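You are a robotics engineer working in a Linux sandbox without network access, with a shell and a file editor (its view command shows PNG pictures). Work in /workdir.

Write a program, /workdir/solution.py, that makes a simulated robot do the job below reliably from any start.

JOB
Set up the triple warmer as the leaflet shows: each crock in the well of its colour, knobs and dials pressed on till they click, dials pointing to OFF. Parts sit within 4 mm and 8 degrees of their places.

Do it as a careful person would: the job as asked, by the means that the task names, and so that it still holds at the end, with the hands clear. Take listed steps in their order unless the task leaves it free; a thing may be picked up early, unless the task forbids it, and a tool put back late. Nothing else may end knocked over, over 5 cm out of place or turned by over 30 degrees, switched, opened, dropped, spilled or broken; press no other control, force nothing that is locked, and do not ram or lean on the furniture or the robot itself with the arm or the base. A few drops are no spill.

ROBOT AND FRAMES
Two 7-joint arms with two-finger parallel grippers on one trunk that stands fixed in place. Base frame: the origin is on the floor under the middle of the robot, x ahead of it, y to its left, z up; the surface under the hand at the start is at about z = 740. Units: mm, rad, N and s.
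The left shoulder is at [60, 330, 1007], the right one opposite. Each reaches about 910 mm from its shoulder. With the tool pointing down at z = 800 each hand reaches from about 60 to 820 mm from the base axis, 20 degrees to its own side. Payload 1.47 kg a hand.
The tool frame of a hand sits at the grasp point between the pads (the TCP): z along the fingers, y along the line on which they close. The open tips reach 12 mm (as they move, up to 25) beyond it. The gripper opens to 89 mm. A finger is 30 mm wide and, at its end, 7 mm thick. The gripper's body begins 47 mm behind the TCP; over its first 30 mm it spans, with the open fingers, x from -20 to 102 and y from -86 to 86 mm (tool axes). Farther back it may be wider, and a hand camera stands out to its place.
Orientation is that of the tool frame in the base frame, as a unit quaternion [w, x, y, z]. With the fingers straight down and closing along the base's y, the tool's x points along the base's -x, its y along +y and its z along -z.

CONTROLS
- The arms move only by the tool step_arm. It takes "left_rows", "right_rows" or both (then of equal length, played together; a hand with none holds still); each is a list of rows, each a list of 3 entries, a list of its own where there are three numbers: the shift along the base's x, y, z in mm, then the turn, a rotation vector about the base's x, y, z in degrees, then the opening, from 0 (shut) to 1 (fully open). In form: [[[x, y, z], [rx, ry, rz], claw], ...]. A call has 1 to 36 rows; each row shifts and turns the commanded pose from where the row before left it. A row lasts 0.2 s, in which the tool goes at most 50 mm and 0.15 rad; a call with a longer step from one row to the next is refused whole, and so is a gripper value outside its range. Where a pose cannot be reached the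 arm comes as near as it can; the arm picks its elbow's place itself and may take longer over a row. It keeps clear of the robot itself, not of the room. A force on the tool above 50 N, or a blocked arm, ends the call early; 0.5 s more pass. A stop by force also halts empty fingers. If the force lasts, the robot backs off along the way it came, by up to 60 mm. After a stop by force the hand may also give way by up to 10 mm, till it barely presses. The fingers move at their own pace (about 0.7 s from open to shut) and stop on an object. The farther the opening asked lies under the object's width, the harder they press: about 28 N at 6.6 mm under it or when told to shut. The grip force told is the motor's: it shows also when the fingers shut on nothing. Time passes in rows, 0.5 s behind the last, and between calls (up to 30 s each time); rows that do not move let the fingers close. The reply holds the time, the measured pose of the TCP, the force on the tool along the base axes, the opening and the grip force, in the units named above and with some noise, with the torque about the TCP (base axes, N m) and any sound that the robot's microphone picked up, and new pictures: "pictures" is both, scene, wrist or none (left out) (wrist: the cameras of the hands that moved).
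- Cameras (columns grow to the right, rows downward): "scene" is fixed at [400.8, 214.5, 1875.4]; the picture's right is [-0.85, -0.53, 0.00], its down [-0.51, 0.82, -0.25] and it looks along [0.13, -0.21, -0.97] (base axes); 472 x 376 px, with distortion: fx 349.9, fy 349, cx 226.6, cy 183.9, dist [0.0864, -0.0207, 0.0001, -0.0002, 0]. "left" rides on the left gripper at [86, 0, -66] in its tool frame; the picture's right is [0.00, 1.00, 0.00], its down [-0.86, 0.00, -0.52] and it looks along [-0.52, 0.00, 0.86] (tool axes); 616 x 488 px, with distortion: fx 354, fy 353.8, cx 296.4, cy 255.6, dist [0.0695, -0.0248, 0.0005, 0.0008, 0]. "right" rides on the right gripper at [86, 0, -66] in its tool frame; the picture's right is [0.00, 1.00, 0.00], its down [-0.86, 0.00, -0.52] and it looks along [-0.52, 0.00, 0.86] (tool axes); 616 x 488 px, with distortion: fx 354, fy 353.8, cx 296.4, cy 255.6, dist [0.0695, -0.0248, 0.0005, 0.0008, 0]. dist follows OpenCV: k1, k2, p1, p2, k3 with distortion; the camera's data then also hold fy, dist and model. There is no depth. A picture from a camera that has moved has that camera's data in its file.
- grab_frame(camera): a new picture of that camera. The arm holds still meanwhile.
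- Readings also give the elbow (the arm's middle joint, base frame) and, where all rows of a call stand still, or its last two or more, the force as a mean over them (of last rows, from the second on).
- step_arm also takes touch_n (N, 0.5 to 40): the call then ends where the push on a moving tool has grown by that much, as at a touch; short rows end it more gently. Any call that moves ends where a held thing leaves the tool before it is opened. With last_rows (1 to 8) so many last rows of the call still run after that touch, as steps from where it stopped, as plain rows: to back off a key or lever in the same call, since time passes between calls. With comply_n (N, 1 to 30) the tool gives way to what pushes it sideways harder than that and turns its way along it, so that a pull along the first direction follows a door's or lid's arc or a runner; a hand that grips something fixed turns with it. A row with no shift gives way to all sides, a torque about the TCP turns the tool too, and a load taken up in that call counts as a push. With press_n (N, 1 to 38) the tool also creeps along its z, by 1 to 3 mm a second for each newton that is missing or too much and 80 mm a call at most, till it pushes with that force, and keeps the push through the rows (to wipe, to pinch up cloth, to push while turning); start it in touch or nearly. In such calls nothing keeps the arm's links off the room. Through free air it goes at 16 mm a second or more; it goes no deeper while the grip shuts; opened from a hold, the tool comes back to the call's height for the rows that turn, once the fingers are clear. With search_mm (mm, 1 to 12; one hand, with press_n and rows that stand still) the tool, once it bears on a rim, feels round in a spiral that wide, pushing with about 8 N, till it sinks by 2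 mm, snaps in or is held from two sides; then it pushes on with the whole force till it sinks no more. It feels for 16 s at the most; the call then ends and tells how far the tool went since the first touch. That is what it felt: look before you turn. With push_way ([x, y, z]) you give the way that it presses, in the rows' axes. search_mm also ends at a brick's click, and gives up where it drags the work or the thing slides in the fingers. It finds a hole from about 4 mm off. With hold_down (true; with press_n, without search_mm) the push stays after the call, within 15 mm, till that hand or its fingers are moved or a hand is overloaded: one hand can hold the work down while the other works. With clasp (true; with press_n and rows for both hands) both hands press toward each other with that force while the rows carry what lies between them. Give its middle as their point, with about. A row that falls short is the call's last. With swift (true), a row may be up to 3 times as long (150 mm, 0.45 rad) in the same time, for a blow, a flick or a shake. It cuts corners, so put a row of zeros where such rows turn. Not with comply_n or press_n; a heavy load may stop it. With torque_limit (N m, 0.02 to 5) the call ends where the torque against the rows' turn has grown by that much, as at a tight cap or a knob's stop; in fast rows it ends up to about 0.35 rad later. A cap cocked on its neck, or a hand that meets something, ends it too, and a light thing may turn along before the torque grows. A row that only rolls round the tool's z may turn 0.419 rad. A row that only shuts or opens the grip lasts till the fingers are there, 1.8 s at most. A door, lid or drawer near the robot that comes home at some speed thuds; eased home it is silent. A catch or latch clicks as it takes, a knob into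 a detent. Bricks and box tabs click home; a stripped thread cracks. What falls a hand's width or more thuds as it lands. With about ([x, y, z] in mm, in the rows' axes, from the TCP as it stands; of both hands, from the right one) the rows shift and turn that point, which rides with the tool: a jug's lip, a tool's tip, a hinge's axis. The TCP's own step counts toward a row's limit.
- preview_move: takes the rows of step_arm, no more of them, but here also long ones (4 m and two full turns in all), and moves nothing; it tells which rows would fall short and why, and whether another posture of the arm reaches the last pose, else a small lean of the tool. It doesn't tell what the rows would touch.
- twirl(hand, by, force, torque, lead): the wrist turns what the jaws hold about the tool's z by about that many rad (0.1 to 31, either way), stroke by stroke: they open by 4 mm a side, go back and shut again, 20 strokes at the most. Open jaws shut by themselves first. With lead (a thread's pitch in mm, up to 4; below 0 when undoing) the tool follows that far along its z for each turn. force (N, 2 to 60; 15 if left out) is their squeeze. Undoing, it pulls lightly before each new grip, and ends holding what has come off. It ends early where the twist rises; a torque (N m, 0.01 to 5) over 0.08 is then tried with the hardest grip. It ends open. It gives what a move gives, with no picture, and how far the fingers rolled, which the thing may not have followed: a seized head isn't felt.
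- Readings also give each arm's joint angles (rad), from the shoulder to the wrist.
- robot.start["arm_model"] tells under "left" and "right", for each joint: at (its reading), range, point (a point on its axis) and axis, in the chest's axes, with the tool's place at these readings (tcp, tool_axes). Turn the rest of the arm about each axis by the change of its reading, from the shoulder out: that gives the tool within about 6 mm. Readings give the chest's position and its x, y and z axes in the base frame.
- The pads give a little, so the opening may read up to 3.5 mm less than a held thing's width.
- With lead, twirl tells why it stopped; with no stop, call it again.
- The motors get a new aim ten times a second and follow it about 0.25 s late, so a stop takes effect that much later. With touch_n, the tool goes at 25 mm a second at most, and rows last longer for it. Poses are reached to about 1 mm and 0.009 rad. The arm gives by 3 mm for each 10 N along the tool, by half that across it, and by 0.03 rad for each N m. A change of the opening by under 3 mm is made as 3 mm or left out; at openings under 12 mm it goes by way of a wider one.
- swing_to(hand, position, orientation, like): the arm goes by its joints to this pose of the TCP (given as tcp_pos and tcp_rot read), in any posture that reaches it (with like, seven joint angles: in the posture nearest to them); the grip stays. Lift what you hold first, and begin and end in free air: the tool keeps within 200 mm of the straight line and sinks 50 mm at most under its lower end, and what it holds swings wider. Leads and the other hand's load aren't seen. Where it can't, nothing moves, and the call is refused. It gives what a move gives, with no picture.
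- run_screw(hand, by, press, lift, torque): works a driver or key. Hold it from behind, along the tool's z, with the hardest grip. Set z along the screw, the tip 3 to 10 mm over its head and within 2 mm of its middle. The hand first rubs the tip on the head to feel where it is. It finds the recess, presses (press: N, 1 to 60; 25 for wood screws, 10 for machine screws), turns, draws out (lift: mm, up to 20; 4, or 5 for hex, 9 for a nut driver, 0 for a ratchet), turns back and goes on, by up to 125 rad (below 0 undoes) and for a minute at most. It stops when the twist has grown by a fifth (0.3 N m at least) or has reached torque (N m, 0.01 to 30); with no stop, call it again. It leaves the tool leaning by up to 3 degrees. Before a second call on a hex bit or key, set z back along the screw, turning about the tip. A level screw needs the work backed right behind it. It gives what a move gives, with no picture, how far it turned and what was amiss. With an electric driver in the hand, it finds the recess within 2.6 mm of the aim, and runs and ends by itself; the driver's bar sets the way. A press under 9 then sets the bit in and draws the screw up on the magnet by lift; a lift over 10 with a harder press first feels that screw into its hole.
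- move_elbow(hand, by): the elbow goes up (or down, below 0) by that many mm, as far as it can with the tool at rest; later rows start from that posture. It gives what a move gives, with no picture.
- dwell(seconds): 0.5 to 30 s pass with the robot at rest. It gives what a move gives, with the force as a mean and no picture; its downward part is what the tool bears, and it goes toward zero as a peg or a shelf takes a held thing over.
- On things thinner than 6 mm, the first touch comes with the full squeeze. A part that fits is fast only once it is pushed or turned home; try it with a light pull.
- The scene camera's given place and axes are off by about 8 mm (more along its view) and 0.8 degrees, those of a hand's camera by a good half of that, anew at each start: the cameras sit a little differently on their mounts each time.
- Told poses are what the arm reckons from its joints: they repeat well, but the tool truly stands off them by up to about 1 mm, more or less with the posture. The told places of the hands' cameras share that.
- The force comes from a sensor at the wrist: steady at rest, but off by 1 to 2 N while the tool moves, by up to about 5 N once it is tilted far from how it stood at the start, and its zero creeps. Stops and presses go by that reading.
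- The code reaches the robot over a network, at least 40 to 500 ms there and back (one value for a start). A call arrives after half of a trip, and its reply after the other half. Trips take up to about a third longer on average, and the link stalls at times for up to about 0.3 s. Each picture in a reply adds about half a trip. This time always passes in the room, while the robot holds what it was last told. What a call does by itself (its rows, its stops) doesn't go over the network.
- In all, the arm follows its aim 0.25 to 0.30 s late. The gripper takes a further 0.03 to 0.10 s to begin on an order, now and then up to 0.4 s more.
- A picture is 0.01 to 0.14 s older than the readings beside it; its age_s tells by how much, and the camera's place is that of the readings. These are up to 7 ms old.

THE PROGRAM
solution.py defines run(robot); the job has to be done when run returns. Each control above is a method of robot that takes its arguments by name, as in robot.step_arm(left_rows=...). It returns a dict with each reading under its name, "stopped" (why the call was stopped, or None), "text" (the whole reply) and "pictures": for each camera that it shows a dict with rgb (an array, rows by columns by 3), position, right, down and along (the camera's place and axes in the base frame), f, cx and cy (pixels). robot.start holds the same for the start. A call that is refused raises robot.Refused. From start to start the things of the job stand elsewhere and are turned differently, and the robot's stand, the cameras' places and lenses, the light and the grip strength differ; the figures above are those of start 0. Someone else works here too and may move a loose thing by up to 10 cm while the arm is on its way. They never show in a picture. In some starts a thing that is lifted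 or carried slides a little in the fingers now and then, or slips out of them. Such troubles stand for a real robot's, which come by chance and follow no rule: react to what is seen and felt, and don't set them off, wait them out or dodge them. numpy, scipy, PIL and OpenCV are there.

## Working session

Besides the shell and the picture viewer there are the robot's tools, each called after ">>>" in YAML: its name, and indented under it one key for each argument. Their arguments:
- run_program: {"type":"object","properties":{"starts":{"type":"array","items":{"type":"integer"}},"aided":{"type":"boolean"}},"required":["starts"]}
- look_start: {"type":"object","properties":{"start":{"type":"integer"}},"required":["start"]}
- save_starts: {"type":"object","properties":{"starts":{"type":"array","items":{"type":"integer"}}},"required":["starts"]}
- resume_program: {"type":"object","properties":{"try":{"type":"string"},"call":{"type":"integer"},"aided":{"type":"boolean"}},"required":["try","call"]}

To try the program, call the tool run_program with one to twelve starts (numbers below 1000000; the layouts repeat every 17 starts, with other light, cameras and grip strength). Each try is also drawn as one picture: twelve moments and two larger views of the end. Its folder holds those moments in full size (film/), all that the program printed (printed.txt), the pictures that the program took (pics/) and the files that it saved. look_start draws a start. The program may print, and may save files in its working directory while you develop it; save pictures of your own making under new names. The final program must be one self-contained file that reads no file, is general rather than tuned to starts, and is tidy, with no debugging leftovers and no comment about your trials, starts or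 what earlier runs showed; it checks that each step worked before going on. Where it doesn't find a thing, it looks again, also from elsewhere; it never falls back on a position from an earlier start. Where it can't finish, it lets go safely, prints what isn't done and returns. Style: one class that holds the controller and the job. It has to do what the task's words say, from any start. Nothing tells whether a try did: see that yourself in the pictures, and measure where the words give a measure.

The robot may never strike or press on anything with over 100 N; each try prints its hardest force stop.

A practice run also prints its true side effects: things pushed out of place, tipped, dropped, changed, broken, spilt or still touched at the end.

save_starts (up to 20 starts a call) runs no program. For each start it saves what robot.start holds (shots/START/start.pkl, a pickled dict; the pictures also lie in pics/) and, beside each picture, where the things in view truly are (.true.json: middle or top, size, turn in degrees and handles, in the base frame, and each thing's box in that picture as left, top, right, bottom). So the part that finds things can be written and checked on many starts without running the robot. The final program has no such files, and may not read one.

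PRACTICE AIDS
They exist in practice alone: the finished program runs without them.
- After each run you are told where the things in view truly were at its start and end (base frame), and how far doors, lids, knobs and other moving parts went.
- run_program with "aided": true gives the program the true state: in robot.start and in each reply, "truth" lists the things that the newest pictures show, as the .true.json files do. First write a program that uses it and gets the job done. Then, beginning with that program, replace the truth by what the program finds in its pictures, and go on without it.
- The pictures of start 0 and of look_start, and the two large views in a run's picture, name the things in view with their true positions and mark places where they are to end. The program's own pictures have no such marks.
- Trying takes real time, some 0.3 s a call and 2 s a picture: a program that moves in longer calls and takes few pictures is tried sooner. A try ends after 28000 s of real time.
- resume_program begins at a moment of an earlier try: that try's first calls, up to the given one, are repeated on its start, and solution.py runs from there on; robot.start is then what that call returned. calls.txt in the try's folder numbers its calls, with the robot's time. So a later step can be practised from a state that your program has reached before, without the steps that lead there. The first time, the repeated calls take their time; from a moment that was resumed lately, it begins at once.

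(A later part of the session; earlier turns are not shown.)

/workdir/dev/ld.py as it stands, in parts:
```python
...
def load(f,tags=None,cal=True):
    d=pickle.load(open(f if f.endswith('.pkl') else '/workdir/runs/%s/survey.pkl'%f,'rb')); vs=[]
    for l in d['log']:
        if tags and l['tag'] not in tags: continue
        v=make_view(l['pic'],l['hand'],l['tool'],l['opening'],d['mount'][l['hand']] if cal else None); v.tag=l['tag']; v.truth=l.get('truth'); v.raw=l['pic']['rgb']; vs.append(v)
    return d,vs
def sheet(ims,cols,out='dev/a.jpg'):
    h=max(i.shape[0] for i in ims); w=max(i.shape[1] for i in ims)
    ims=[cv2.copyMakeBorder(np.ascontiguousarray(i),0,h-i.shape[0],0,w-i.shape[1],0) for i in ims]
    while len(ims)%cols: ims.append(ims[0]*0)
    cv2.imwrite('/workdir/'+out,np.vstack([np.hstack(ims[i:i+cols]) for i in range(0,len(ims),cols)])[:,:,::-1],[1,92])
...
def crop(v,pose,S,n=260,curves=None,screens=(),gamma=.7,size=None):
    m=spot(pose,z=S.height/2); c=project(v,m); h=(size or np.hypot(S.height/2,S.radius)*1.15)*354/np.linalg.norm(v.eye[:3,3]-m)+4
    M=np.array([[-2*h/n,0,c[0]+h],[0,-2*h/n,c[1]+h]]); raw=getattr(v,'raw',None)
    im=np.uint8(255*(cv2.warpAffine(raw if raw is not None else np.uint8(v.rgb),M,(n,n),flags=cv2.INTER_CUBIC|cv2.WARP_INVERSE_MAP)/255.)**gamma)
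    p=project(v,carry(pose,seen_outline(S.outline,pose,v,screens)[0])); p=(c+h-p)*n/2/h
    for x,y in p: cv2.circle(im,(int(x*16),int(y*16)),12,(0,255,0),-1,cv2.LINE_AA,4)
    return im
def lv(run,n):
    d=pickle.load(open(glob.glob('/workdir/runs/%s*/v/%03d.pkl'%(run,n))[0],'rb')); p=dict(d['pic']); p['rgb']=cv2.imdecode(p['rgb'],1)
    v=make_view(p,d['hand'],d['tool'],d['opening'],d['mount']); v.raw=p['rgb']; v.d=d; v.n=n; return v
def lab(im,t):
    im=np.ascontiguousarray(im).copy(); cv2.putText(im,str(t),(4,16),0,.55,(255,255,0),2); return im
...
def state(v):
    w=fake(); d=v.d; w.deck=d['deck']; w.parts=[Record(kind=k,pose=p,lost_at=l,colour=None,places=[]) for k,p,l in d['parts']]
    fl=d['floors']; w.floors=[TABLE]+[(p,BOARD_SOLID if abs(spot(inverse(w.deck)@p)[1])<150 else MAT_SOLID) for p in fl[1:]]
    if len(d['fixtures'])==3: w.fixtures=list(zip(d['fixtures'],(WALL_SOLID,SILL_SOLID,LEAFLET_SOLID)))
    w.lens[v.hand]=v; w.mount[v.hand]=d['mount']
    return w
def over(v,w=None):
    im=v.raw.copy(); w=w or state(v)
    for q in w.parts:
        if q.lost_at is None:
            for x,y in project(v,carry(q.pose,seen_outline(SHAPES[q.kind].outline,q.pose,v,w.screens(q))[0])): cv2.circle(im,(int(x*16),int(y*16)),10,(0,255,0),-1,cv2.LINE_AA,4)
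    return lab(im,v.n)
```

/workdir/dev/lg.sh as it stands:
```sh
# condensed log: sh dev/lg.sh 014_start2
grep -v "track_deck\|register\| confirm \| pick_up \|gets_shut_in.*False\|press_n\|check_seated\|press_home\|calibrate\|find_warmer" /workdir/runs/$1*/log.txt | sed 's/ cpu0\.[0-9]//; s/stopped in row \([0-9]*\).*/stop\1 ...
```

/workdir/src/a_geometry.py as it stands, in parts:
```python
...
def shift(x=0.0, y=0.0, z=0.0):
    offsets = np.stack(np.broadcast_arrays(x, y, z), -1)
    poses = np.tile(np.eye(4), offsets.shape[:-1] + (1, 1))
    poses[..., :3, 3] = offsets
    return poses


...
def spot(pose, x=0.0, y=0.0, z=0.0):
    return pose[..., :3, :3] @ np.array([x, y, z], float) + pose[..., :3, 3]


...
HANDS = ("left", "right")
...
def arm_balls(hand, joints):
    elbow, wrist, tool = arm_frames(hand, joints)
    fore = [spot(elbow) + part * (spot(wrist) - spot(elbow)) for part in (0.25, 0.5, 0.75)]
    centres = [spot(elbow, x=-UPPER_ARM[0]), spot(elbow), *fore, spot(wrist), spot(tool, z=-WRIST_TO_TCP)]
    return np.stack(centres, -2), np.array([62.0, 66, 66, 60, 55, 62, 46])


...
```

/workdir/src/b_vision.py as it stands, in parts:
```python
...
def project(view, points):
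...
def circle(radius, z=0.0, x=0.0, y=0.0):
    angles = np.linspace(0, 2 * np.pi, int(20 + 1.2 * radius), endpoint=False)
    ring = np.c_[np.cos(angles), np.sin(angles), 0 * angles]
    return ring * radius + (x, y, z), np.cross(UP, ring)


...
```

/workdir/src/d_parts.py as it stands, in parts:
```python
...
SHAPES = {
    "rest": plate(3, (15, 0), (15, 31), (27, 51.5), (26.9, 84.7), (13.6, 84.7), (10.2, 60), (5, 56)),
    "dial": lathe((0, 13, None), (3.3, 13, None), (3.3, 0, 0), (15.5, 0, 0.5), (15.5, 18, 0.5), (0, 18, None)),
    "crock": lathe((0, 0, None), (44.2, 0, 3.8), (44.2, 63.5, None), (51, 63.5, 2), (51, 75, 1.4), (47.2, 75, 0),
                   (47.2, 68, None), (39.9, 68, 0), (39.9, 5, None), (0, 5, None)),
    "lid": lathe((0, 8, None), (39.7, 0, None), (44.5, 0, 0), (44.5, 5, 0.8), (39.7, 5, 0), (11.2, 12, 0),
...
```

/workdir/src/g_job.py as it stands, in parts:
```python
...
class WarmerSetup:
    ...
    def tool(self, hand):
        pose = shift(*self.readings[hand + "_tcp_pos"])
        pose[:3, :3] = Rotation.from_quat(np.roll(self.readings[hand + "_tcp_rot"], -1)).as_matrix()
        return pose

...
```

```bash
cd /workdir && sh dev/lg.sh 014_start3 | grep -v "^   sits" | cut -c1-180 | sed -n '1,200p' | grep -n -i "dial\|stop\|snap\|!!" | head -50; echo; sh dev/lg.sh 014_start4 | head -50
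```

```text
5:   #78 {'touch_n': 4} <582.7 -229.3 866.6 t171.4 h0> F [0.1 0.1 0.4] op 54.0 stop13
6:!! measure the rest isn't where it was
11:   #107 {'touch_n': 4} <582.5 -108.7 868.6 t179.4 h0> F [-0.3  0.4  0.4] op 54.0 stop13
12:!! measure the rest isn't where it was
17:   #147 {'touch_n': 4} <584.2 10.6 866.7 t179.6 h0> F [0.  0.  0.1] op 54.0 stop13
18:233 #156 measure dial<539.8 126.4 748.8 t0.0 h-85> ->  
19:233 #156 plan_seating dial<539.8 126.4 748.8 t0.0 h-85> green dial -> move(right c1.1 lean0 w31 sp14 pick<539.8 126.4 778.2 t180.0 h110> put<433.2 -229.1 837.4 t180.0 h-75>) 
22:   #173 {'touch_n': 4} <434.2 -229.8 847.8 t178.0 h-77> F [0.  0.1 0.6] op 30.4 stop4
25:   #181 {'touch_n': 4} <434.1 -229.3 847.2 t178.0 h-78> F [0.  0.  0.6] op 30.4 stop5
26:   #184 {'touch_n': 4} <435.0 -229.4 848.3 t177.4 h-78> F [-0.2  0.   0.8] op 30.4 stop4
27:   #187 {'touch_n': 4} <434.5 -228.1 846.9 t177.6 h-78> F [-0.4 -0.1  0.7] op 30.4 stop5
28:   #190 {'touch_n': 4} <433.7 -227.8 846.0 t177.6 h-78> F [0.1 0.  0.3] op 30.4 stop5
29:   #193 {'touch_n': 4} <433.1 -229.5 846.9 t177.6 h-78> F [0.  0.5 0.6] op 30.4 stop5
30:   #196 {'touch_n': 4} <433.5 -229.2 846.8 t177.6 h-78> F [-0.1  0.2  0.6] op 30.4 stop5
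31:   #199 {'touch_n': 4} <434.5 -229.9 847.6 t177.7 h-78> F [-0.6  1.4  0.9] op 30.4 stop4
34:   #207 {'touch_n': 4} <433.7 -229.0 846.5 t177.2 h-79> F [ 0.  -0.3  0.4] op 30.4 stop5
35:   #210 {'touch_n': 4} <436.5 -229.6 848.0 t177.4 h-78> F [-0.1 -0.1  1. ] op 30.4 stop4
36:   #213 {'touch_n': 4} <434.6 -227.0 846.7 t176.9 h-78> F [-0.1 -0.1  0.5] op 30.4 stop4
37:   #216 {'touch_n': 4} <433.3 -227.6 837.3 t177.6 h-78> F [ 0.1 -0.1  1.2] op 30.4 stop8
38:   #224 {'touch_n': 3} <425.5 -236.5 853.0 t171.9 h45> F [ 0.1 -0.3  0.3] op 0.0 stop5
39:325 #235 measure dial<523.0 372.6 739.1 t0.0 h136> ->  
40:325 #235 plan_seating dial<523.0 372.6 739.1 t0.0 h136> cream dial -> move(left c1.1 lean0 w31 sp14 pick<523.1 365.6 768.5 t180.0 h-89> put<428.6 -114.0 836.6 t180.0 h-135>) 
41:   #240 {'touch_n': 5} <524.4 362.3 798.7 t179.7 h-90> F [0.1 0.4 0. ] op 45.2 stop6
42:342 #247 measure dial<595.7 369.6 738.9 t0.0 h149> ->  
43:342 #247 plan_seating dial<595.7 369.6 738.9 t0.0 h149> cream dial -> move(left c1.0 lean0 w31 sp14 pick<595.5 362.6 768.3 t180.0 h89> put<427.5 -112.6 836.6 t180.0 h30>) 
44:   #252 {'touch_n': 5} <596.5 360.4 776.8 t179.9 h88> F [ 0.   0.3 -0.1] op 44.9 stop10
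45:359 #259 measure dial<522.7 372.3 739.2 t0.0 h134> ->  
46:359 #259 plan_seating dial<522.7 372.3 739.2 t0.0 h134> cream dial -> move(left c1.1 lean0 w31 sp14 pick<522.6 365.3 768.6 t180.0 h-91> put<428.6 -114.0 836.6 t180.0 h-135>) 
47:   #264 {'touch_n': 5} <523.3 361.9 793.7 t179.8 h-91> F [-0.1  0.4  0.1] op 44.9 stop8
48:374 #271 measure dial<595.6 369.5 739.1 t0.0 h149> ->  
49:374 #271 plan_seating dial<595.6 369.5 739.1 t0.0 h149> cream dial -> move(left c1.0 lean0 w31 sp14 pick<595.5 362.5 768.5 t180.0 h89> put<427.5 -112.6 836.6 t180.0 h30>) 
50:   #276 {'touch_n': 5} <595.1 361.2 787.2 t179.8 h89> F [0. 0. 0.] op 44.5 stop9
51:390 #283 measure dial<523.0 372.4 739.0 t0.0 h135> ->  
52:390 #283 plan_seating dial<523.0 372.4 739.0 t0.0 h135> cream dial -> move(left c1.1 lean0 w31 sp14 pick<522.9 365.4 768.5 t180.0 h-90> put<428.6 -114.0 836.6 t180.0 h-135>) 
53:   #288 {'touch_n': 5} <523.5 362.9 796.9 t180.0 h-90> F [-0.2  0.3  0. ] op 45.2 stop7
54:403 #294 measure dial<595.6 369.3 738.8 t0.0 h149> ->  
55:403 #294 plan_seating dial<595.6 369.3 738.8 t0.0 h149> cream dial -> move(left c1.0 lean0 w31 sp14 pick<595.5 362.3 768.2 t180.0 h89> put<427.5 -112.6 836.6 t180.0 h30>) 
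56:   #299 {'touch_n': 5} <595.6 360.1 787.9 t179.7 h89> F [ 0.   0.1 -0.2] op 45.2 stop8
57:420 #306 measure dial<522.7 372.5 738.9 t0.0 h134> ->  
58:420 #306 plan_seating dial<522.7 372.5 738.9 t0.0 h134> cream dial -> move(left c1.2 lean0 w31 sp14 pick<522.6 365.5 768.4 t180.0 h-91> put<428.6 -114.0 836.6 t180.0 h-135>) 
59:   #311 {'touch_n': 5} <523.0 364.7 805.1 t179.9 h-91> F [0.  0.5 0.1] op 44.9 stop5
60:434 #318 measure dial<595.6 369.5 739.1 t0.0 h149> ->  
61:434 #318 plan_seating dial<595.6 369.5 739.1 t0.0 h149> cream dial -> move(left c1.0 lean0 w31 sp14 pick<595.4 362.5 768.5 t180.0 h89> put<427.5 -112.6 836.6 t180.0 h30>) 
62:   #323 {'touch_n': 5} <595.0 359.9 777.5 t180.0 h89> F [-0.2  0.2 -0.2] op 45.2 stop10
63:451 #330 measure dial<523.0 372.5 739.1 t0.0 h135> ->  
64:451 #330 plan_seating dial<523.0 372.5 739.1 t0.0 h135> cream dial -> move(left c1.1 lean0 w31 sp14 pick<523.0 365.5 768.5 t180.0 h-90> put<428.6 -114.0 836.6 t180.0 h-135>) 
65:   #335 {'touch_n': 5} <523.2 363.4 804.4 t179.3 h-90> F [-0.1  0.2 -0.2] op 44.5 stop5
66:466 #342 measure dial<596.1 369.8 739.4 t0.0 h150> ->  
67:466 #342 plan_seating dial<596.1 369.8 739.4 t0.0 h150> cream dial -> move(left c1.0 lean0 w31 sp14 pick<596.1 362.8 768.8 t180.0 h90> put<427.5 -112.6 836.6 t180.0 h30>) 
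68:   #347 {'touch_n': 5} <595.2 360.1 782.8 t179.8 h89> F [0.  0.2 0. ] op 44.5 stop9

84 #59 gets_shut_in knob<788.1 -23.0 738.2 t0.6 h-0> -> True  cpu1.0
116 #65 measure knob<788.2 -23.0 739.3 t0.0 h-0> ->  
116 #65 plan_relay knob<788.2 -23.0 739.3 t0.0 h-0> -> move(right c2.9 lean20 w30 sp14 pick<789.2 -22.7 779.2 t160.0 h15> put<458.5 -46.4 789.9 t160.0 h120>) 
136 #76 see_load view28 ->  held [-12.5   0.3 -35.8] lean 18.0 roll -0.0 spin -16.0
   #78 {'touch_n': 3} <459.2 -46.4 787.7 t162.2 h120> F [-0.2  0.   0.1] op 29.4 stop8
144 #80 set_down <459.5 -47.3 750.0 t0.0 h105> ->  
153 #85 measure rest<468.7 45.4 750.4 t0.0 h1> ->  
153 #85 plan_seating rest<468.7 45.4 750.4 t0.0 h1> green rest -> move(right c0.9 lean20 w54 sp14 pick<465.7 45.3 830.6 t160.0 h1> put<732.5 -27.1 868.0 t160.0 h0>) 
171 #95 see_load view32 ->  held [-26.8  -0.5 -78.8] lean 20.5 roll 0.2 spin 0.3
174 #97 see_load view33 ->  held [-27.8  -0.1 -79.8] lean 20.4 roll 0.1 spin 0.2
   #100 {'touch_n': 4} <733.2 -27.4 887.4 t159.5 h-0> F [-0.5 -0.3 -0.2] op 53.9 stop7
180 #103 see_load view34 ->  held [-27.7  -0.4 -81.1] lean 19.7 roll 0.3 spin 0.3
182 #105 see_load view35 ->  held [-28.2  -0.1 -80.8] lean 20.3 roll 0.2 spin 0.4
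   #108 {'touch_n': 4} <734.4 -27.5 888.0 t159.6 h-1> F [-0.4 -0.5  0.5] op 53.9 stop7
   #111 {'touch_n': 4} <734.1 -28.3 887.4 t159.7 h-1> F [-0.5 -0.6  0.2] op 53.9 stop7
   #114 {'touch_n': 4} <733.7 -26.7 887.3 t159.5 h0> F [-1.  -0.9  0.1] op 53.9 stop8
   #117 {'touch_n': 4} <732.8 -26.8 884.1 t159.7 h-0> F [-0.2 -0.6 -0.2] op 53.9 stop9
   sits_in [view36] True [-0.5 -0.1 -0.1 -0.1 -0.3 -0.2] 0.68
216 #128 measure rest<467.7 130.5 749.5 t0.0 h-179> ->  
216 #128 plan_seating rest<467.7 130.5 749.5 t0.0 h-179> cream rest -> move(left c0.8 lean10 w54 sp14 pick<466.2 130.4 830.2 t170.0 h1> put<733.3 92.7 868.8 t170.0 h0>) 
233 #137 see_load view40 ->  held [-13.2  -0.3 -83.9] lean 10.5 roll 0.1 spin -179.8
235 #139 see_load view41 ->  held [-13.6  -0.1 -85.5] lean 10.0 roll -0.1 spin -179.9
   #142 {'touch_n': 4} <733.2 94.1 873.7 t170.2 h0> F [-0.1 -0.5  0.3] op 53.9 stop13
   sits_in [view42] True [   0.1   -0.    -0.2   -0.7   -0.  -179.8] 0.72
251 #150 measure rest<465.6 214.7 749.9 t0.0 h180> ->  
251 #150 plan_seating rest<465.6 214.7 749.9 t0.0 h180> red rest -> move(left c0.5 lean10 w54 sp14 pick<464.1 214.7 830.5 t170.0 h-0> put<732.5 213.7 869.4 t170.0 h0>) 
   #158 swing_to {} <565.8 205.6 926.1 t170.8 h1> F [-0.3 -0.1 -1.4] op 0.0 stopped (left hand): the held thing left the tool; the comma ['heard: thud']
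282 #168 measure rest<554.7 212.9 742.8 t73.6 h-170> ->   cpu3.6
282 #168 plan_seating rest<554.7 212.9 742.8 t73.6 h-170> red rest ->  
282 #168 plan_relay rest<554.7 212.9 742.8 t73.6 h-170> ->  
290 #174 measure rest<554.7 212.9 742.7 t73.6 h-171> ->  
290 #174 plan_seating rest<554.7 212.9 742.7 t73.6 h-171> red rest ->  
290 #174 plan_relay rest<554.7 212.9 742.7 t73.6 h-171> ->  
297 #180 measure rest<554.8 213.2 742.7 t73.5 h-169> ->  
297 #180 plan_seating rest<554.8 213.2 742.7 t73.5 h-169> red rest ->  
297 #180 plan_relay rest<554.8 213.2 742.7 t73.5 h-169> ->  
304 #186 measure rest<554.7 213.1 742.7 t73.5 h-169> ->  
304 #186 plan_seating rest<554.7 213.1 742.7 t73.5 h-169> red rest ->  
304 #186 plan_relay rest<554.7 213.1 742.7 t73.5 h-169> ->  
311 #192 measure rest<554.8 213.0 742.7 t73.5 h-170> ->  
311 #192 plan_seating rest<554.8 213.0 742.7 t73.5 h-170> red rest ->  
311 #192 plan_relay rest<554.8 213.0 742.7 t73.5 h-170> ->  
319 #198 measure rest<554.5 212.8 742.7 t73.2 h-171> ->  
319 #198 plan_seating rest<554.5 212.8 742.7 t73.2 h-171> red rest ->  
319 #198 plan_relay rest<554.5 212.8 742.7 t73.2 h-171> ->  
326 #204 measure rest<554.7 212.9 742.7 t73.4 h-171> ->  
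326 #204 plan_seating rest<554.7 212.9 742.7 t73.4 h-171> red rest ->  
326 #204 plan_relay rest<554.7 212.9 742.7 t73.4 h-171> ->  
333 #210 measure rest<554.6 212.4 742.9 t73.7 h-173> ->  
333 #210 plan_seating rest<554.6 212.4 742.9 t73.7 h-173> red rest ->  
```

```bash
cd /workdir && ls runs/014_start3; sed -n '236,243p' runs/014_start3/calls.txt | cut -c1-400; grep "#240 \|#252 " runs/014_start3/log.txt; cat > /tmp/t.py <<'E'
exec(open('dev/ld.py').read())
import os
n=len(glob.glob('runs/014_start3/v/*'))
vs=[lv('014_start3',i) for i in range(n-6,n)]
sheet([over(v) for v in vs],3)
for v in vs: print(v.n, spot(v.tool), [spot(f) for f in v.d['fixtures']])
E
python /tmp/t.py
```

```text
calls.txt
film
film.png
log.txt
pics
printed.txt
solution.py
v
236 328.4 s swing_to
237 329.5 s step_arm
238 329.6 s grab_frame
239 330.4 s step_arm
240 332.1 s step_arm
241 333.7 s step_arm
242 334.9 s step_arm
243 336.7 s swing_to
   #240 step_arm {'touch_n': 5} <524.4 362.3 798.7 t179.7 h-90> F [0.1 0.4 0. ] op 45.2 stopped in row 6 (left hand): the arm was blocked; the comma 
   #252 step_arm {'touch_n': 5} <596.5 360.4 776.8 t179.9 h88> F [ 0.   0.3 -0.1] op 44.9 stopped in row 10 (left hand): the arm was blocked; the comm 
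89 [538.  372.4 880.1] [array([  0.  , 497.37,   0.  ]), array([  0.  , 497.37,   0.  ]), array([ 716.15, -128.63,  740.  ])]
90 [514.1 359.9 879.1] [array([  0.  , 497.37,   0.  ]), array([  0.  , 497.37,   0.  ]), array([ 716.15, -128.63,  740.  ])]
91 [523.2 365.3 828.9] [array([  0.  , 497.37,   0.  ]), array([  0.  , 497.37,   0.  ]), array([ 716.15, -128.63,  740.  ])]
92 [588.2 356.7 879.9] [array([  0.  , 497.37,   0.  ]), array([  0.  , 497.37,   0.  ]), array([ 716.15, -128.63,  740.  ])]
93 [618.2 369.3 853.3] [array([  0.  , 497.37,   0.  ]), array([  0.  , 497.37,   0.  ]), array([ 716.15, -128.63,  740.  ])]
94 [595.9 362.6 829. ] [array([  0.  , 497.37,   0.  ]), array([  0.  , 497.37,   0.  ]), array([ 716.15, -128.63,  740.  ])]
```

View /workdir/runs/014_start3/film.png

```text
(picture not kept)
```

```bash
cd /workdir && cat > solution.py <<'E'
def run(robot):
    r=robot.start
    def p(r): print(r['left_tcp_pos'], r['left_elbow'], r['left_joint angles'], r.get('stopped'))
    p(r); print([k for k in r])
    for i in range(6):
        r=robot.step_arm(left_rows=[[[0,0,-5],[0,0,0],.5]]*2, touch_n=5); p(r)
E
```

```text
(no output)
```

>>> resume_program:
  try: "014_start3"
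  call: 238

```text
start 3: the program ran to its end; ended at 336 s after 6 calls; force stops 0; side effects: none; picture: runs/015_start3/film.png
truly, at the start (base frame, mm): triple warmer middle [503.0, -109.0, 780.0], turned -90.0 degrees; small red crock middle [314.0, 148.0, 787.0], turned -137.0 degrees; small lid middle [314.0, -456.0, 764.0], turned -178.0 degrees; lid rest middle [311.0, 9.0, 792.0], turned -88.0 degrees; small cream crock middle [588.0, 233.0, 787.0], turned 94.0 degrees; small lid middle [457.0, -387.0, 764.0], turned -90.0 degrees; lid rest middle [315.0, -76.0, 792.0], turned -88.0 degrees; small green crock middle [348.0, 375.0, 783.0], turned 14.0 degrees; small lid middle [650.0, -469.0, 760.0], turned 77.0 degrees; lid rest middle [319.0, -161.0, 792.0], turned -88.0 degrees; spoon cup middle [267.0, -344.0, 771.0], turned -92.0 degrees; lid knob middle [266.0, -549.0, 753.0], turned 166.0 degrees; grey dial middle [523.0, 373.0, 749.0], turned -42.0 degrees; lid knob middle [447.0, -612.0, 753.0], turned -95.0 degrees; grey dial middle [596.0, 370.0, 749.0], turned -28.0 degrees; lid knob middle [545.0, -516.0, 763.0], turned -23.0 degrees
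truly, at the end (base frame, mm): triple warmer middle [503.0, -109.0, 780.0], turned -90.0 degrees; small red crock middle [314.0, 148.0, 787.0], turned -137.0 degrees; small lid middle [314.0, -456.0, 764.0], turned -178.0 degrees; lid rest middle [584.0, -109.0, 830.0], turned -90.0 degrees; small cream crock middle [588.0, 233.0, 787.0], turned 94.0 degrees; small lid middle [457.0, -387.0, 764.0], turned -90.0 degrees; lid rest middle [584.0, 11.0, 830.0], turned -90.0 degrees; small green crock middle [348.0, 375.0, 783.0], turned 14.0 degrees; small lid middle [650.0, -469.0, 760.0], turned 77.0 degrees; lid rest middle [584.0, -229.0, 830.0], turned -90.0 degrees; spoon cup middle [267.0, -344.0, 771.0], turned -92.0 degrees; lid knob middle [266.0, -549.0, 753.0], turned 166.0 degrees; grey dial middle [523.0, 373.0, 749.0], turned -42.0 degrees; lid knob middle [447.0, -612.0, 753.0], turned -95.0 degrees; grey dial middle [596.0, 370.0, 749.0], turned -28.0 degrees; lid knob middle [545.0, -516.0, 763.0], turned -23.0 degrees
[523.7, 365.4, 829.0] [166.0, 339.9, 1284.9] [-0.106, 0.19, 0.031, 2.243, -0.009, 0.71, -1.63] None
['stopped', 'text', 'time_s', 'left_tcp_pos', 'left_tcp_rot', 'left_contact_force', 'left_torque', 'left_opening', 'left_grip_force', 'left_joint angles', 'left_elbow', 'right_tcp_pos', 'right_tcp_rot', 'right_contact_force', 'right_torque', 'right_opening', 'right_grip_force', 'right_joint angles', 'right_elbow', 'chest position', 'chest axes', 'taken', 'pictures', 'arm_model']
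[523.3, 365.4, 819.0] [172.0, 339.9, 1283.2] [-0.106, 0.209, 0.031, 2.25, -0.009, 0.682, -1.628] None
[522.9, 365.6, 808.4] [177.9, 341.1, 1279.8] [-0.108, 0.232, 0.031, 2.255, -0.01, 0.654, -1.627] None
[522.7, 363.9, 803.1] [181.0, 341.0, 1278.9] [-0.105, 0.244, 0.031, 2.258, -0.012, 0.639, -1.623] stopped in row 2 (left hand): the force on the tool changed by as much as was asked; the commanded pose now lies on the row's line, as far along as the tool got
[524.6, 363.4, 802.2] [181.9, 341.0, 1278.0] [-0.105, 0.248, 0.033, 2.257, -0.014, 0.632, -1.623] stopped in row 2 (left hand): the arm was blocked; the commanded pose is now the measured one
[525.2, 361.8, 797.6] [186.0, 341.0, 1277.0] [-0.103, 0.26, 0.033, 2.258, -0.016, 0.62, -1.62] stopped in row 2 (left hand): the arm was blocked; the commanded pose is now the measured one
[525.0, 359.6, 792.2] [188.9, 340.9, 1275.0] [-0.103, 0.272, 0.038, 2.26, -0.016, 0.606, -1.623] stopped in row 2 (left hand): the force on the tool changed by as much as was asked; the commanded pose now lies on the row's line, as far along as the tool got
```

```bash
cd /workdir && ls runs/015_start3/film runs/015_start3/pics | head -30; cat > /tmp/t.py <<'E'
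exec(open('dev/ld.py').read())
ims=[]
for n in (0,3,5,8,9,12):
    s=pickle.load(open('shots/%d/start.pkl'%n,'rb')); p=s['pictures']['scene']
    v=Record(centre=(p['cx'],p['cy']),focal=(p['f'],p.get('fy',p['f'])),dist=p.get('dist',np.zeros(5)))
    v.eye=shift(*p['position']); v.eye[:3,:3]=np.c_[p['right'],p['down'],p['along']]
    k=620/p['rgb'].shape[1]; im=cv2.resize(p['rgb'],None,fx=k,fy=k,interpolation=cv2.INTER_CUBIC)
    for h in HANDS:
        c,r=arm_balls(h,np.array(s[h+'_joint angles']))
        for ci,ri in zip(c,r):
            d=(ci-v.eye[:3,3])@v.eye[:3,2]; x,y=project(v,ci)*k
            cv2.circle(im,(int(x),int(y)),int(ri*v.focal[0]/d*k),(0,255,0),1)
    ims.append(im)
sheet(ims,3)
E
python /tmp/t.py
```

```text
runs/015_start3/film:
00_0s.png
01_21s.png
02_38s.png
03_60s.png
04_101s.png
05_120s.png
06_151s.png
07_179s.png
08_213s.png
09_249s.png
10_293s.png
11_336s.png

runs/015_start3/pics:
272_left.json
272_left.png
```

View /workdir/dev/a.jpg

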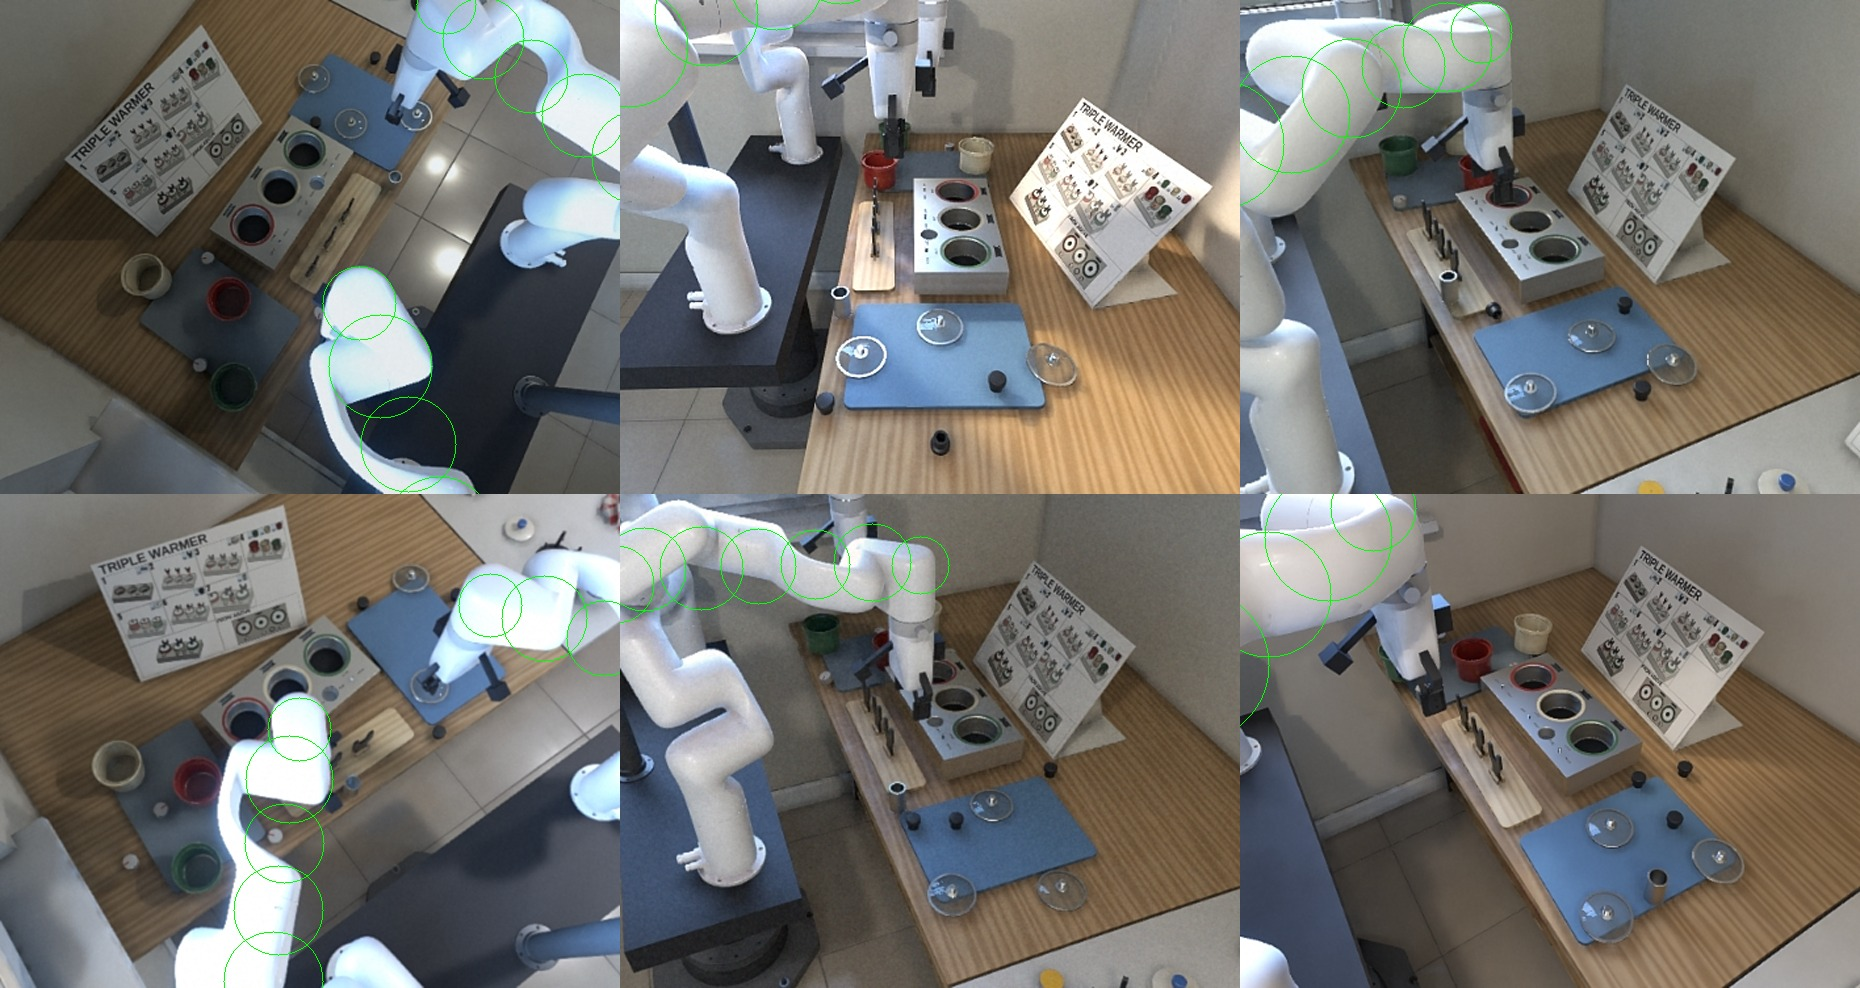

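```bash
cd /workdir && sh dev/lg.sh 014_start5 170 | grep -v "crock\|lid\|^   sits" | sed -n '12,200p' | awk '/touch_n/{c++; if(c>3) next} !/touch_n/{c=0} {print}' | head -90; grep REFUSED runs/014_start*/log.txt | cut -c1-260
```

```text
237 #136 plan_seating rest<419.7 217.1 749.9 t0.0 h-2> red rest -> move(left c0.1 lean0 w54 sp14 pick<419.7 217.1 830.7 t180.0 h-2> put<685.8 212.8 869.4 t180.0 h-0>) 
252 #145 see_load view52 ->  held [  0.8   0.5 -78.9] lean -0.9 roll -0.0 spin -0.3
255 #147 see_load view53 ->  held [ -2.1   0.4 -79.7] lean 1.6 roll 0.1 spin -0.3
   #150 {'touch_n': 4} <685.9 212.3 887.7 t178.2 h0> F [-0.1  0.3 -0.4] op 54.0 stop5
260 #153 see_load view54 ->  held [ -0.7   0.8 -80.1] lean 0.6 roll 0.1 spin -0.4
262 #155 see_load view55 ->  held [ -1.8   0.3 -81.3] lean 0.6 roll 0.4 spin -0.2
   #158 {'touch_n': 4} <686.8 211.4 868.4 t179.7 h0> F [-0.3  0.  -0.2] op 54.0 stop13
284 #170 measure dial<714.3 329.5 746.6 t24.1 h-9> ->  
284 #170 plan_seating dial<714.3 329.5 746.6 t24.1 h-9> green dial ->  
284 #170 plan_relay dial<714.3 329.5 746.6 t24.1 h-9> -> move(left c1.9 lean20 w31 sp14 pick<726.9 327.4 774.5 t175.9 h-9> put<469.5 -187.6 780.7 t160.0 h-120>) 
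300 #181 see_load view61 ->  held [-12.8  -0.6 -29.3] lean 16.8 roll 0.2 spin 11.4
   #183 {'touch_n': 3} <467.4 -190.3 781.4 t163.2 h-131> F [ 0.3 -0.2  0.6] op 30.4 stop8
309 #185 set_down <469.2 -187.5 750.2 t0.1 h-119> ->  
318 #191 measure dial<468.5 -188.1 748.7 t0.0 h-115> ->  
318 #191 plan_seating dial<468.5 -188.1 748.7 t0.0 h-115> green dial -> move(left c1.0 lean0 w31 sp14 pick<468.5 -188.1 778.1 t180.0 h35> put<535.5 -27.3 838.6 t180.0 h-1
336 #201 see_load view65 ->  held [ -2.7  -0.9 -29.7] lean 2.4 roll -0.3 spin -152.5
339 #203 see_load view66 ->  held [ -2.4  -1.  -29.4] lean 2.4 roll -0.2 spin -155.8
   #206 {'touch_n': 4} <536.8 -28.2 845.7 t177.6 h-114> F [ 0.   0.  -0.3] op 30.8 stop6
345 #209 see_load view67 ->  held [ -2.2  -0.8 -29.4] lean 2.3 roll -0.2 spin -156.8
347 #211 see_load view68 ->  held [ -2.4  -1.  -29.3] lean 2.5 roll -0.2 spin -156.5
   #214 {'touch_n': 4} <537.0 -27.8 845.4 t177.1 h-113> F [0.5 0.7 0.6] op 30.8 stop6
   #217 {'touch_n': 4} <536.5 -28.6 846.6 t177.3 h-114> F [0.4 0.5 0.1] op 30.8 stop4
   #220 {'touch_n': 4} <536.6 -27.6 845.3 t177.3 h-114> F [ 0.2  0.5 -0.5] op 30.8 stop6
374 #235 see_load view69 ->  held [ -0.8  -0.8 -27.3] lean -2.5 roll -0.3 spin -156.1
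376 #237 see_load view70 ->  held [ -0.5  -1.  -27.9] lean -2.5 roll -0.2 spin -155.3
   #240 {'touch_n': 4} <536.0 -29.4 844.8 t177.4 h-114> F [-0.1  0.1 -0.2] op 30.8 stop6
   #243 {'touch_n': 4} <538.2 -29.7 846.6 t177.3 h-115> F [-0.6  0.2 -0.1] op 30.8 stop5
   #246 {'touch_n': 4} <536.5 -28.5 845.5 t177.9 h-115> F [-0.6 -1.2  0.5] op 30.8 stop5
408 #263 see_load view71 ->  held [ -0.9  -0.9 -27.6] lean 0.2 roll -0.1 spin -173.6
   #265 {'touch_n': 3} <467.6 -186.9 777.7 t179.5 h59> F [0.1 0.2 0.2] op 30.8 stop8
416 #267 set_down <467.8 -187.8 748.7 t0.1 h-115> ->  
416 #267 put_back  ->  
424 #273 measure dial<400.5 381.2 749.4 t0.0 h-66> ->  
424 #273 plan_seating dial<400.5 381.2 749.4 t0.0 h-66> green dial -> move(left c1.4 lean0 w31 sp14 pick<400.5 381.2 778.8 t180.0 h99> put<535.5 -27.5 838.5 t180.0 h-105>
441 #282 see_load view75 ->  held [ -2.1  -0.6 -28.7] lean -3.7 roll -0.1 spin -161.8
444 #284 see_load view76 ->  held [ -1.9  -0.9 -28.5] lean -4.0 roll -0.0 spin -162.4
   #287 {'touch_n': 4} <534.6 -31.5 846.0 t175.8 h-108> F [ 0.   0.6 -0.2] op 30.8 stop6
450 #290 see_load view77 ->  held [ -1.7  -1.  -28.5] lean -4.1 roll -0.0 spin -163.5
452 #292 see_load view78 ->  held [ -1.7  -1.2 -28.5] lean -3.8 roll 0.0 spin -162.9
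   #295 {'touch_n': 4} <534.9 -30.6 845.7 t176.4 h-107> F [ 0.2  0.7 -0.3] op 30.8 stop5
   #298 {'touch_n': 4} <536.0 -31.3 846.8 t176.4 h-107> F [0.  0.8 0. ] op 30.8 stop4
   #301 {'touch_n': 4} <535.2 -30.0 845.3 t176.4 h-108> F [ 0.2  0.4 -0.4] op 30.4 stop5
493 #322 measure dial<707.3 393.0 749.3 t0.0 h159> ->  
493 #322 plan_seating dial<707.3 393.0 749.3 t0.0 h159> cream dial -> move(left c0.9 lean0 w31 sp14 pick<707.3 393.0 778.7 t180.0 h39> put<535.3 93.4 837.6 t180.0 h-30>) 
511 #333 see_load view85 ->  held [ -1.8   0.3 -29. ] lean 1.2 roll -0.0 spin 127.9
513 #335 see_load view86 ->  held [ -2.3   0.3 -29.3] lean 1.3 roll -0.0 spin 129.9
   #338 {'touch_n': 4} <536.3 92.0 846.6 t178.7 h-40> F [-0.2  1.   0.1] op 30.8 stop5
519 #341 see_load view87 ->  held [ -2.5   0.3 -29.1] lean 1.7 roll -0.1 spin 131.3
521 #343 see_load view88 ->  held [ -2.    0.3 -29.1] lean 1.3 roll -0.1 spin 130.9
   #346 {'touch_n': 4} <535.7 91.4 846.7 t178.7 h-41> F [-0.2  0.7  0.2] op 30.8 stop4
   #349 {'touch_n': 4} <537.1 91.9 847.2 t178.7 h-41> F [ 0.3  0.  -0.2] op 30.8 stop4
   #352 {'touch_n': 4} <536.3 92.4 846.3 t178.9 h-41> F [0.2 0.4 0.2] op 30.8 stop5
559 #373 measure dial<467.6 -186.1 748.9 t0.0 h-97> ->  
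559 #373 plan_seating dial<467.6 -186.1 748.9 t0.0 h-97> red dial -> move(left c1.0 lean0 w31 sp14 pick<467.6 -186.1 778.3 t180.0 h-112> put<536.1 213.2 837.8 t180.0 h75>
581 #384 see_load view95 ->  held [  0.8   0.8 -29.5] lean 2.3 roll -0.0 spin 17.7
584 #386 see_load view96 ->  held [  1.    0.6 -29.7] lean 2.2 roll -0.0 spin 15.6
   #389 {'touch_n': 4} <535.5 210.0 838.0 t177.8 h74> F [-0.4 -0.8  0.9] op 30.4 stop9
   #397 {'touch_n': 3} <526.9 217.6 853.6 t172.0 h-30> F [0.  0.3 0.8] op 0.0 stop6
640 #420 see_load view103 ->  held [ -1.4  40.2 -80.3] lean 1.2 roll 1.6 spin -59.6
643 #422 see_load view104 ->  held [ -1.3  40.6 -81.1] lean 0.6 roll 1.8 spin -59.2
   #425 {'touch_n': 4} <579.6 -6.5 841.7 t177.8 h-120> F [ 0.5 -0.4 -1.5] op 14.0 stop23
686 #447 see_load view109 ->  held [-12.   39.7 -82.7] lean 11.2 roll 3.2 spin -15.3
689 #449 see_load view110 ->  held [-10.8  40.  -82.1] lean 8.9 roll 3.7 spin -17.0
   #452 {'touch_n': 4} <638.1 53.3 842.8 t170.4 h29> F [-0.2 -0.3 -1.8] op 14.0 stop22
726 #472 see_load view115 ->  held [ -0.2 -41.8 -79.9] lean 0.4 roll -1.6 spin 0.5
728 #474 see_load view116 ->  held [ -0.7 -41.6 -80.3] lean 0.3 roll -1.6 spin 0.1
   #477 {'touch_n': 4} <618.5 256.5 841.9 t178.3 h-0> F [ 0.2 -0.5 -1.5] op 13.6 stop23
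766 #496 see_load view121 ->  held [-13.9  -0.2 -39.8] lean 19.9 roll 0.1 spin 46.5
769 #498 see_load view122 ->  held [-14.1  -0.4 -39.9] lean 21.7 roll 0.0 spin 46.8
   #501 {'touch_n': 4} <619.1 214.3 873.3 t158.1 h-75> F [ 0.7 -0.4  1.3] op 12.7 stop7
799 #519 see_load view127 ->  held [ -3.2   0.8 -40.8] lean 10.1 roll -0.1 spin 90.2
802 #521 see_load view128 ->  held [ -3.3   0.6 -40.4] lean 9.3 roll 0.4 spin 90.3
   #524 {'touch_n': 4} <616.5 91.0 870.4 t170.6 h42> F [-1.7 -0.7  0.2] op 12.7 stop6
832 #543 see_load view133 ->  held [  1.5   0.3 -45.2] lean -1.4 roll 0.2 spin 59.8
835 #545 see_load view134 ->  held [  1.4   0.3 -45. ] lean -0.4 roll 0.2 spin 59.8
   #548 {'touch_n': 4} <618.5 -29.5 874.7 t179.5 h91> F [-0.8 -0.4  0.4] op 12.7 stop6
!! measure the knob isn't where it was
859 #562 measure knob<682.2 -203.4 749.2 t0.0 h-0> ->  
859 #562 plan_seating knob<682.2 -203.4 749.2 t0.0 h-0> red knob -> move(right c1.1 lean20 w30 sp14 pick<680.3 -200.0 782.5 t160.0 h-60> put<615.6 209.4 876.2 t159.9 h45>
876 #572 see_load view142 ->  held [ -5.6   0.2 -32.5] lean 19.7 roll -0.1 spin 61.8
880 #574 see_load view143 ->  held [ -5.5   0.7 -32.6] lean 19.5 roll -0.2 spin 61.8
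   #577 {'touch_n': 4} <615.9 208.6 877.7 t160.5 h45> F [-1.2 -0.6  0.8] op 29.3 stop9
   #586 {'touch_n': 3} <608.8 212.6 898.7 t172.1 h-0> F [-0.3 -0.2  0.9] op 0.0 stop6
914 #597 measure knob<596.5 -396.7 739.0 t0.0 h-0> ->  
914 #597 plan_seating knob<596.5 -396.7 739.0 t0.0 h-0> cream knob -> move(right c0.3 lean10 w30 sp14 pick<596.5 -394.7 772.8 t170.0 h-90> put<616.8 92.5 878.9 t170.1 h42
930 #607 see_load view150 ->  held [ -2.7  -0.3 -31.6] lean 13.0 roll 0.4 spin 90.5
933 #609 see_load view151 ->  held [ -2.9  -0.4 -31.6] lean 13.1 roll 0.6 spin 90.5
   #612 {'touch_n': 4} <616.3 90.9 877.6 t166.8 h42> F [-1.2 -0.5  0.9] op 29.3 stop8
   #620 {'touch_n': 3} <624.3 96.5 899.8 t164.1 h42> F [-1.3 -0.7  1.1] op 0.0 stop5
974 #638 measure knob<450.6 -111.0 757.3 t100.5 h-90> ->   cpu2.3
runs/014_start5/log.txt:   REFUSED swing_to it found no way there; nothing moved
runs/014_start5/log.txt:   REFUSED swing_to it found no way there; nothing moved
runs/014_start5/log.txt:   REFUSED swing_to it found no way there; nothing moved
```

```bash
cd /workdir && cat > /tmp/t.py <<'E'
exec(open('dev/ld.py').read())
ims=[]
for r,n in [('014_start5',i) for i in (66,68,70,76,78,86,88,89,90,96,97,98)]:
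    v=lv(r,n); L=v.d['load']; w=state(v)
    if L: pose=v.tool@L[1]
    else: pose=min([p for p in w.parts if p.kind=='dial'],key=lambda p:np.linalg.norm(spot(p.pose)-spot(v.tool))).pose
    im=crop(v,pose,SHAPES['dial'],440,size=30)
    ims.append(lab(im,n))
sheet(ims,4)
E
python /tmp/t.py
```

```text
(no output)
```

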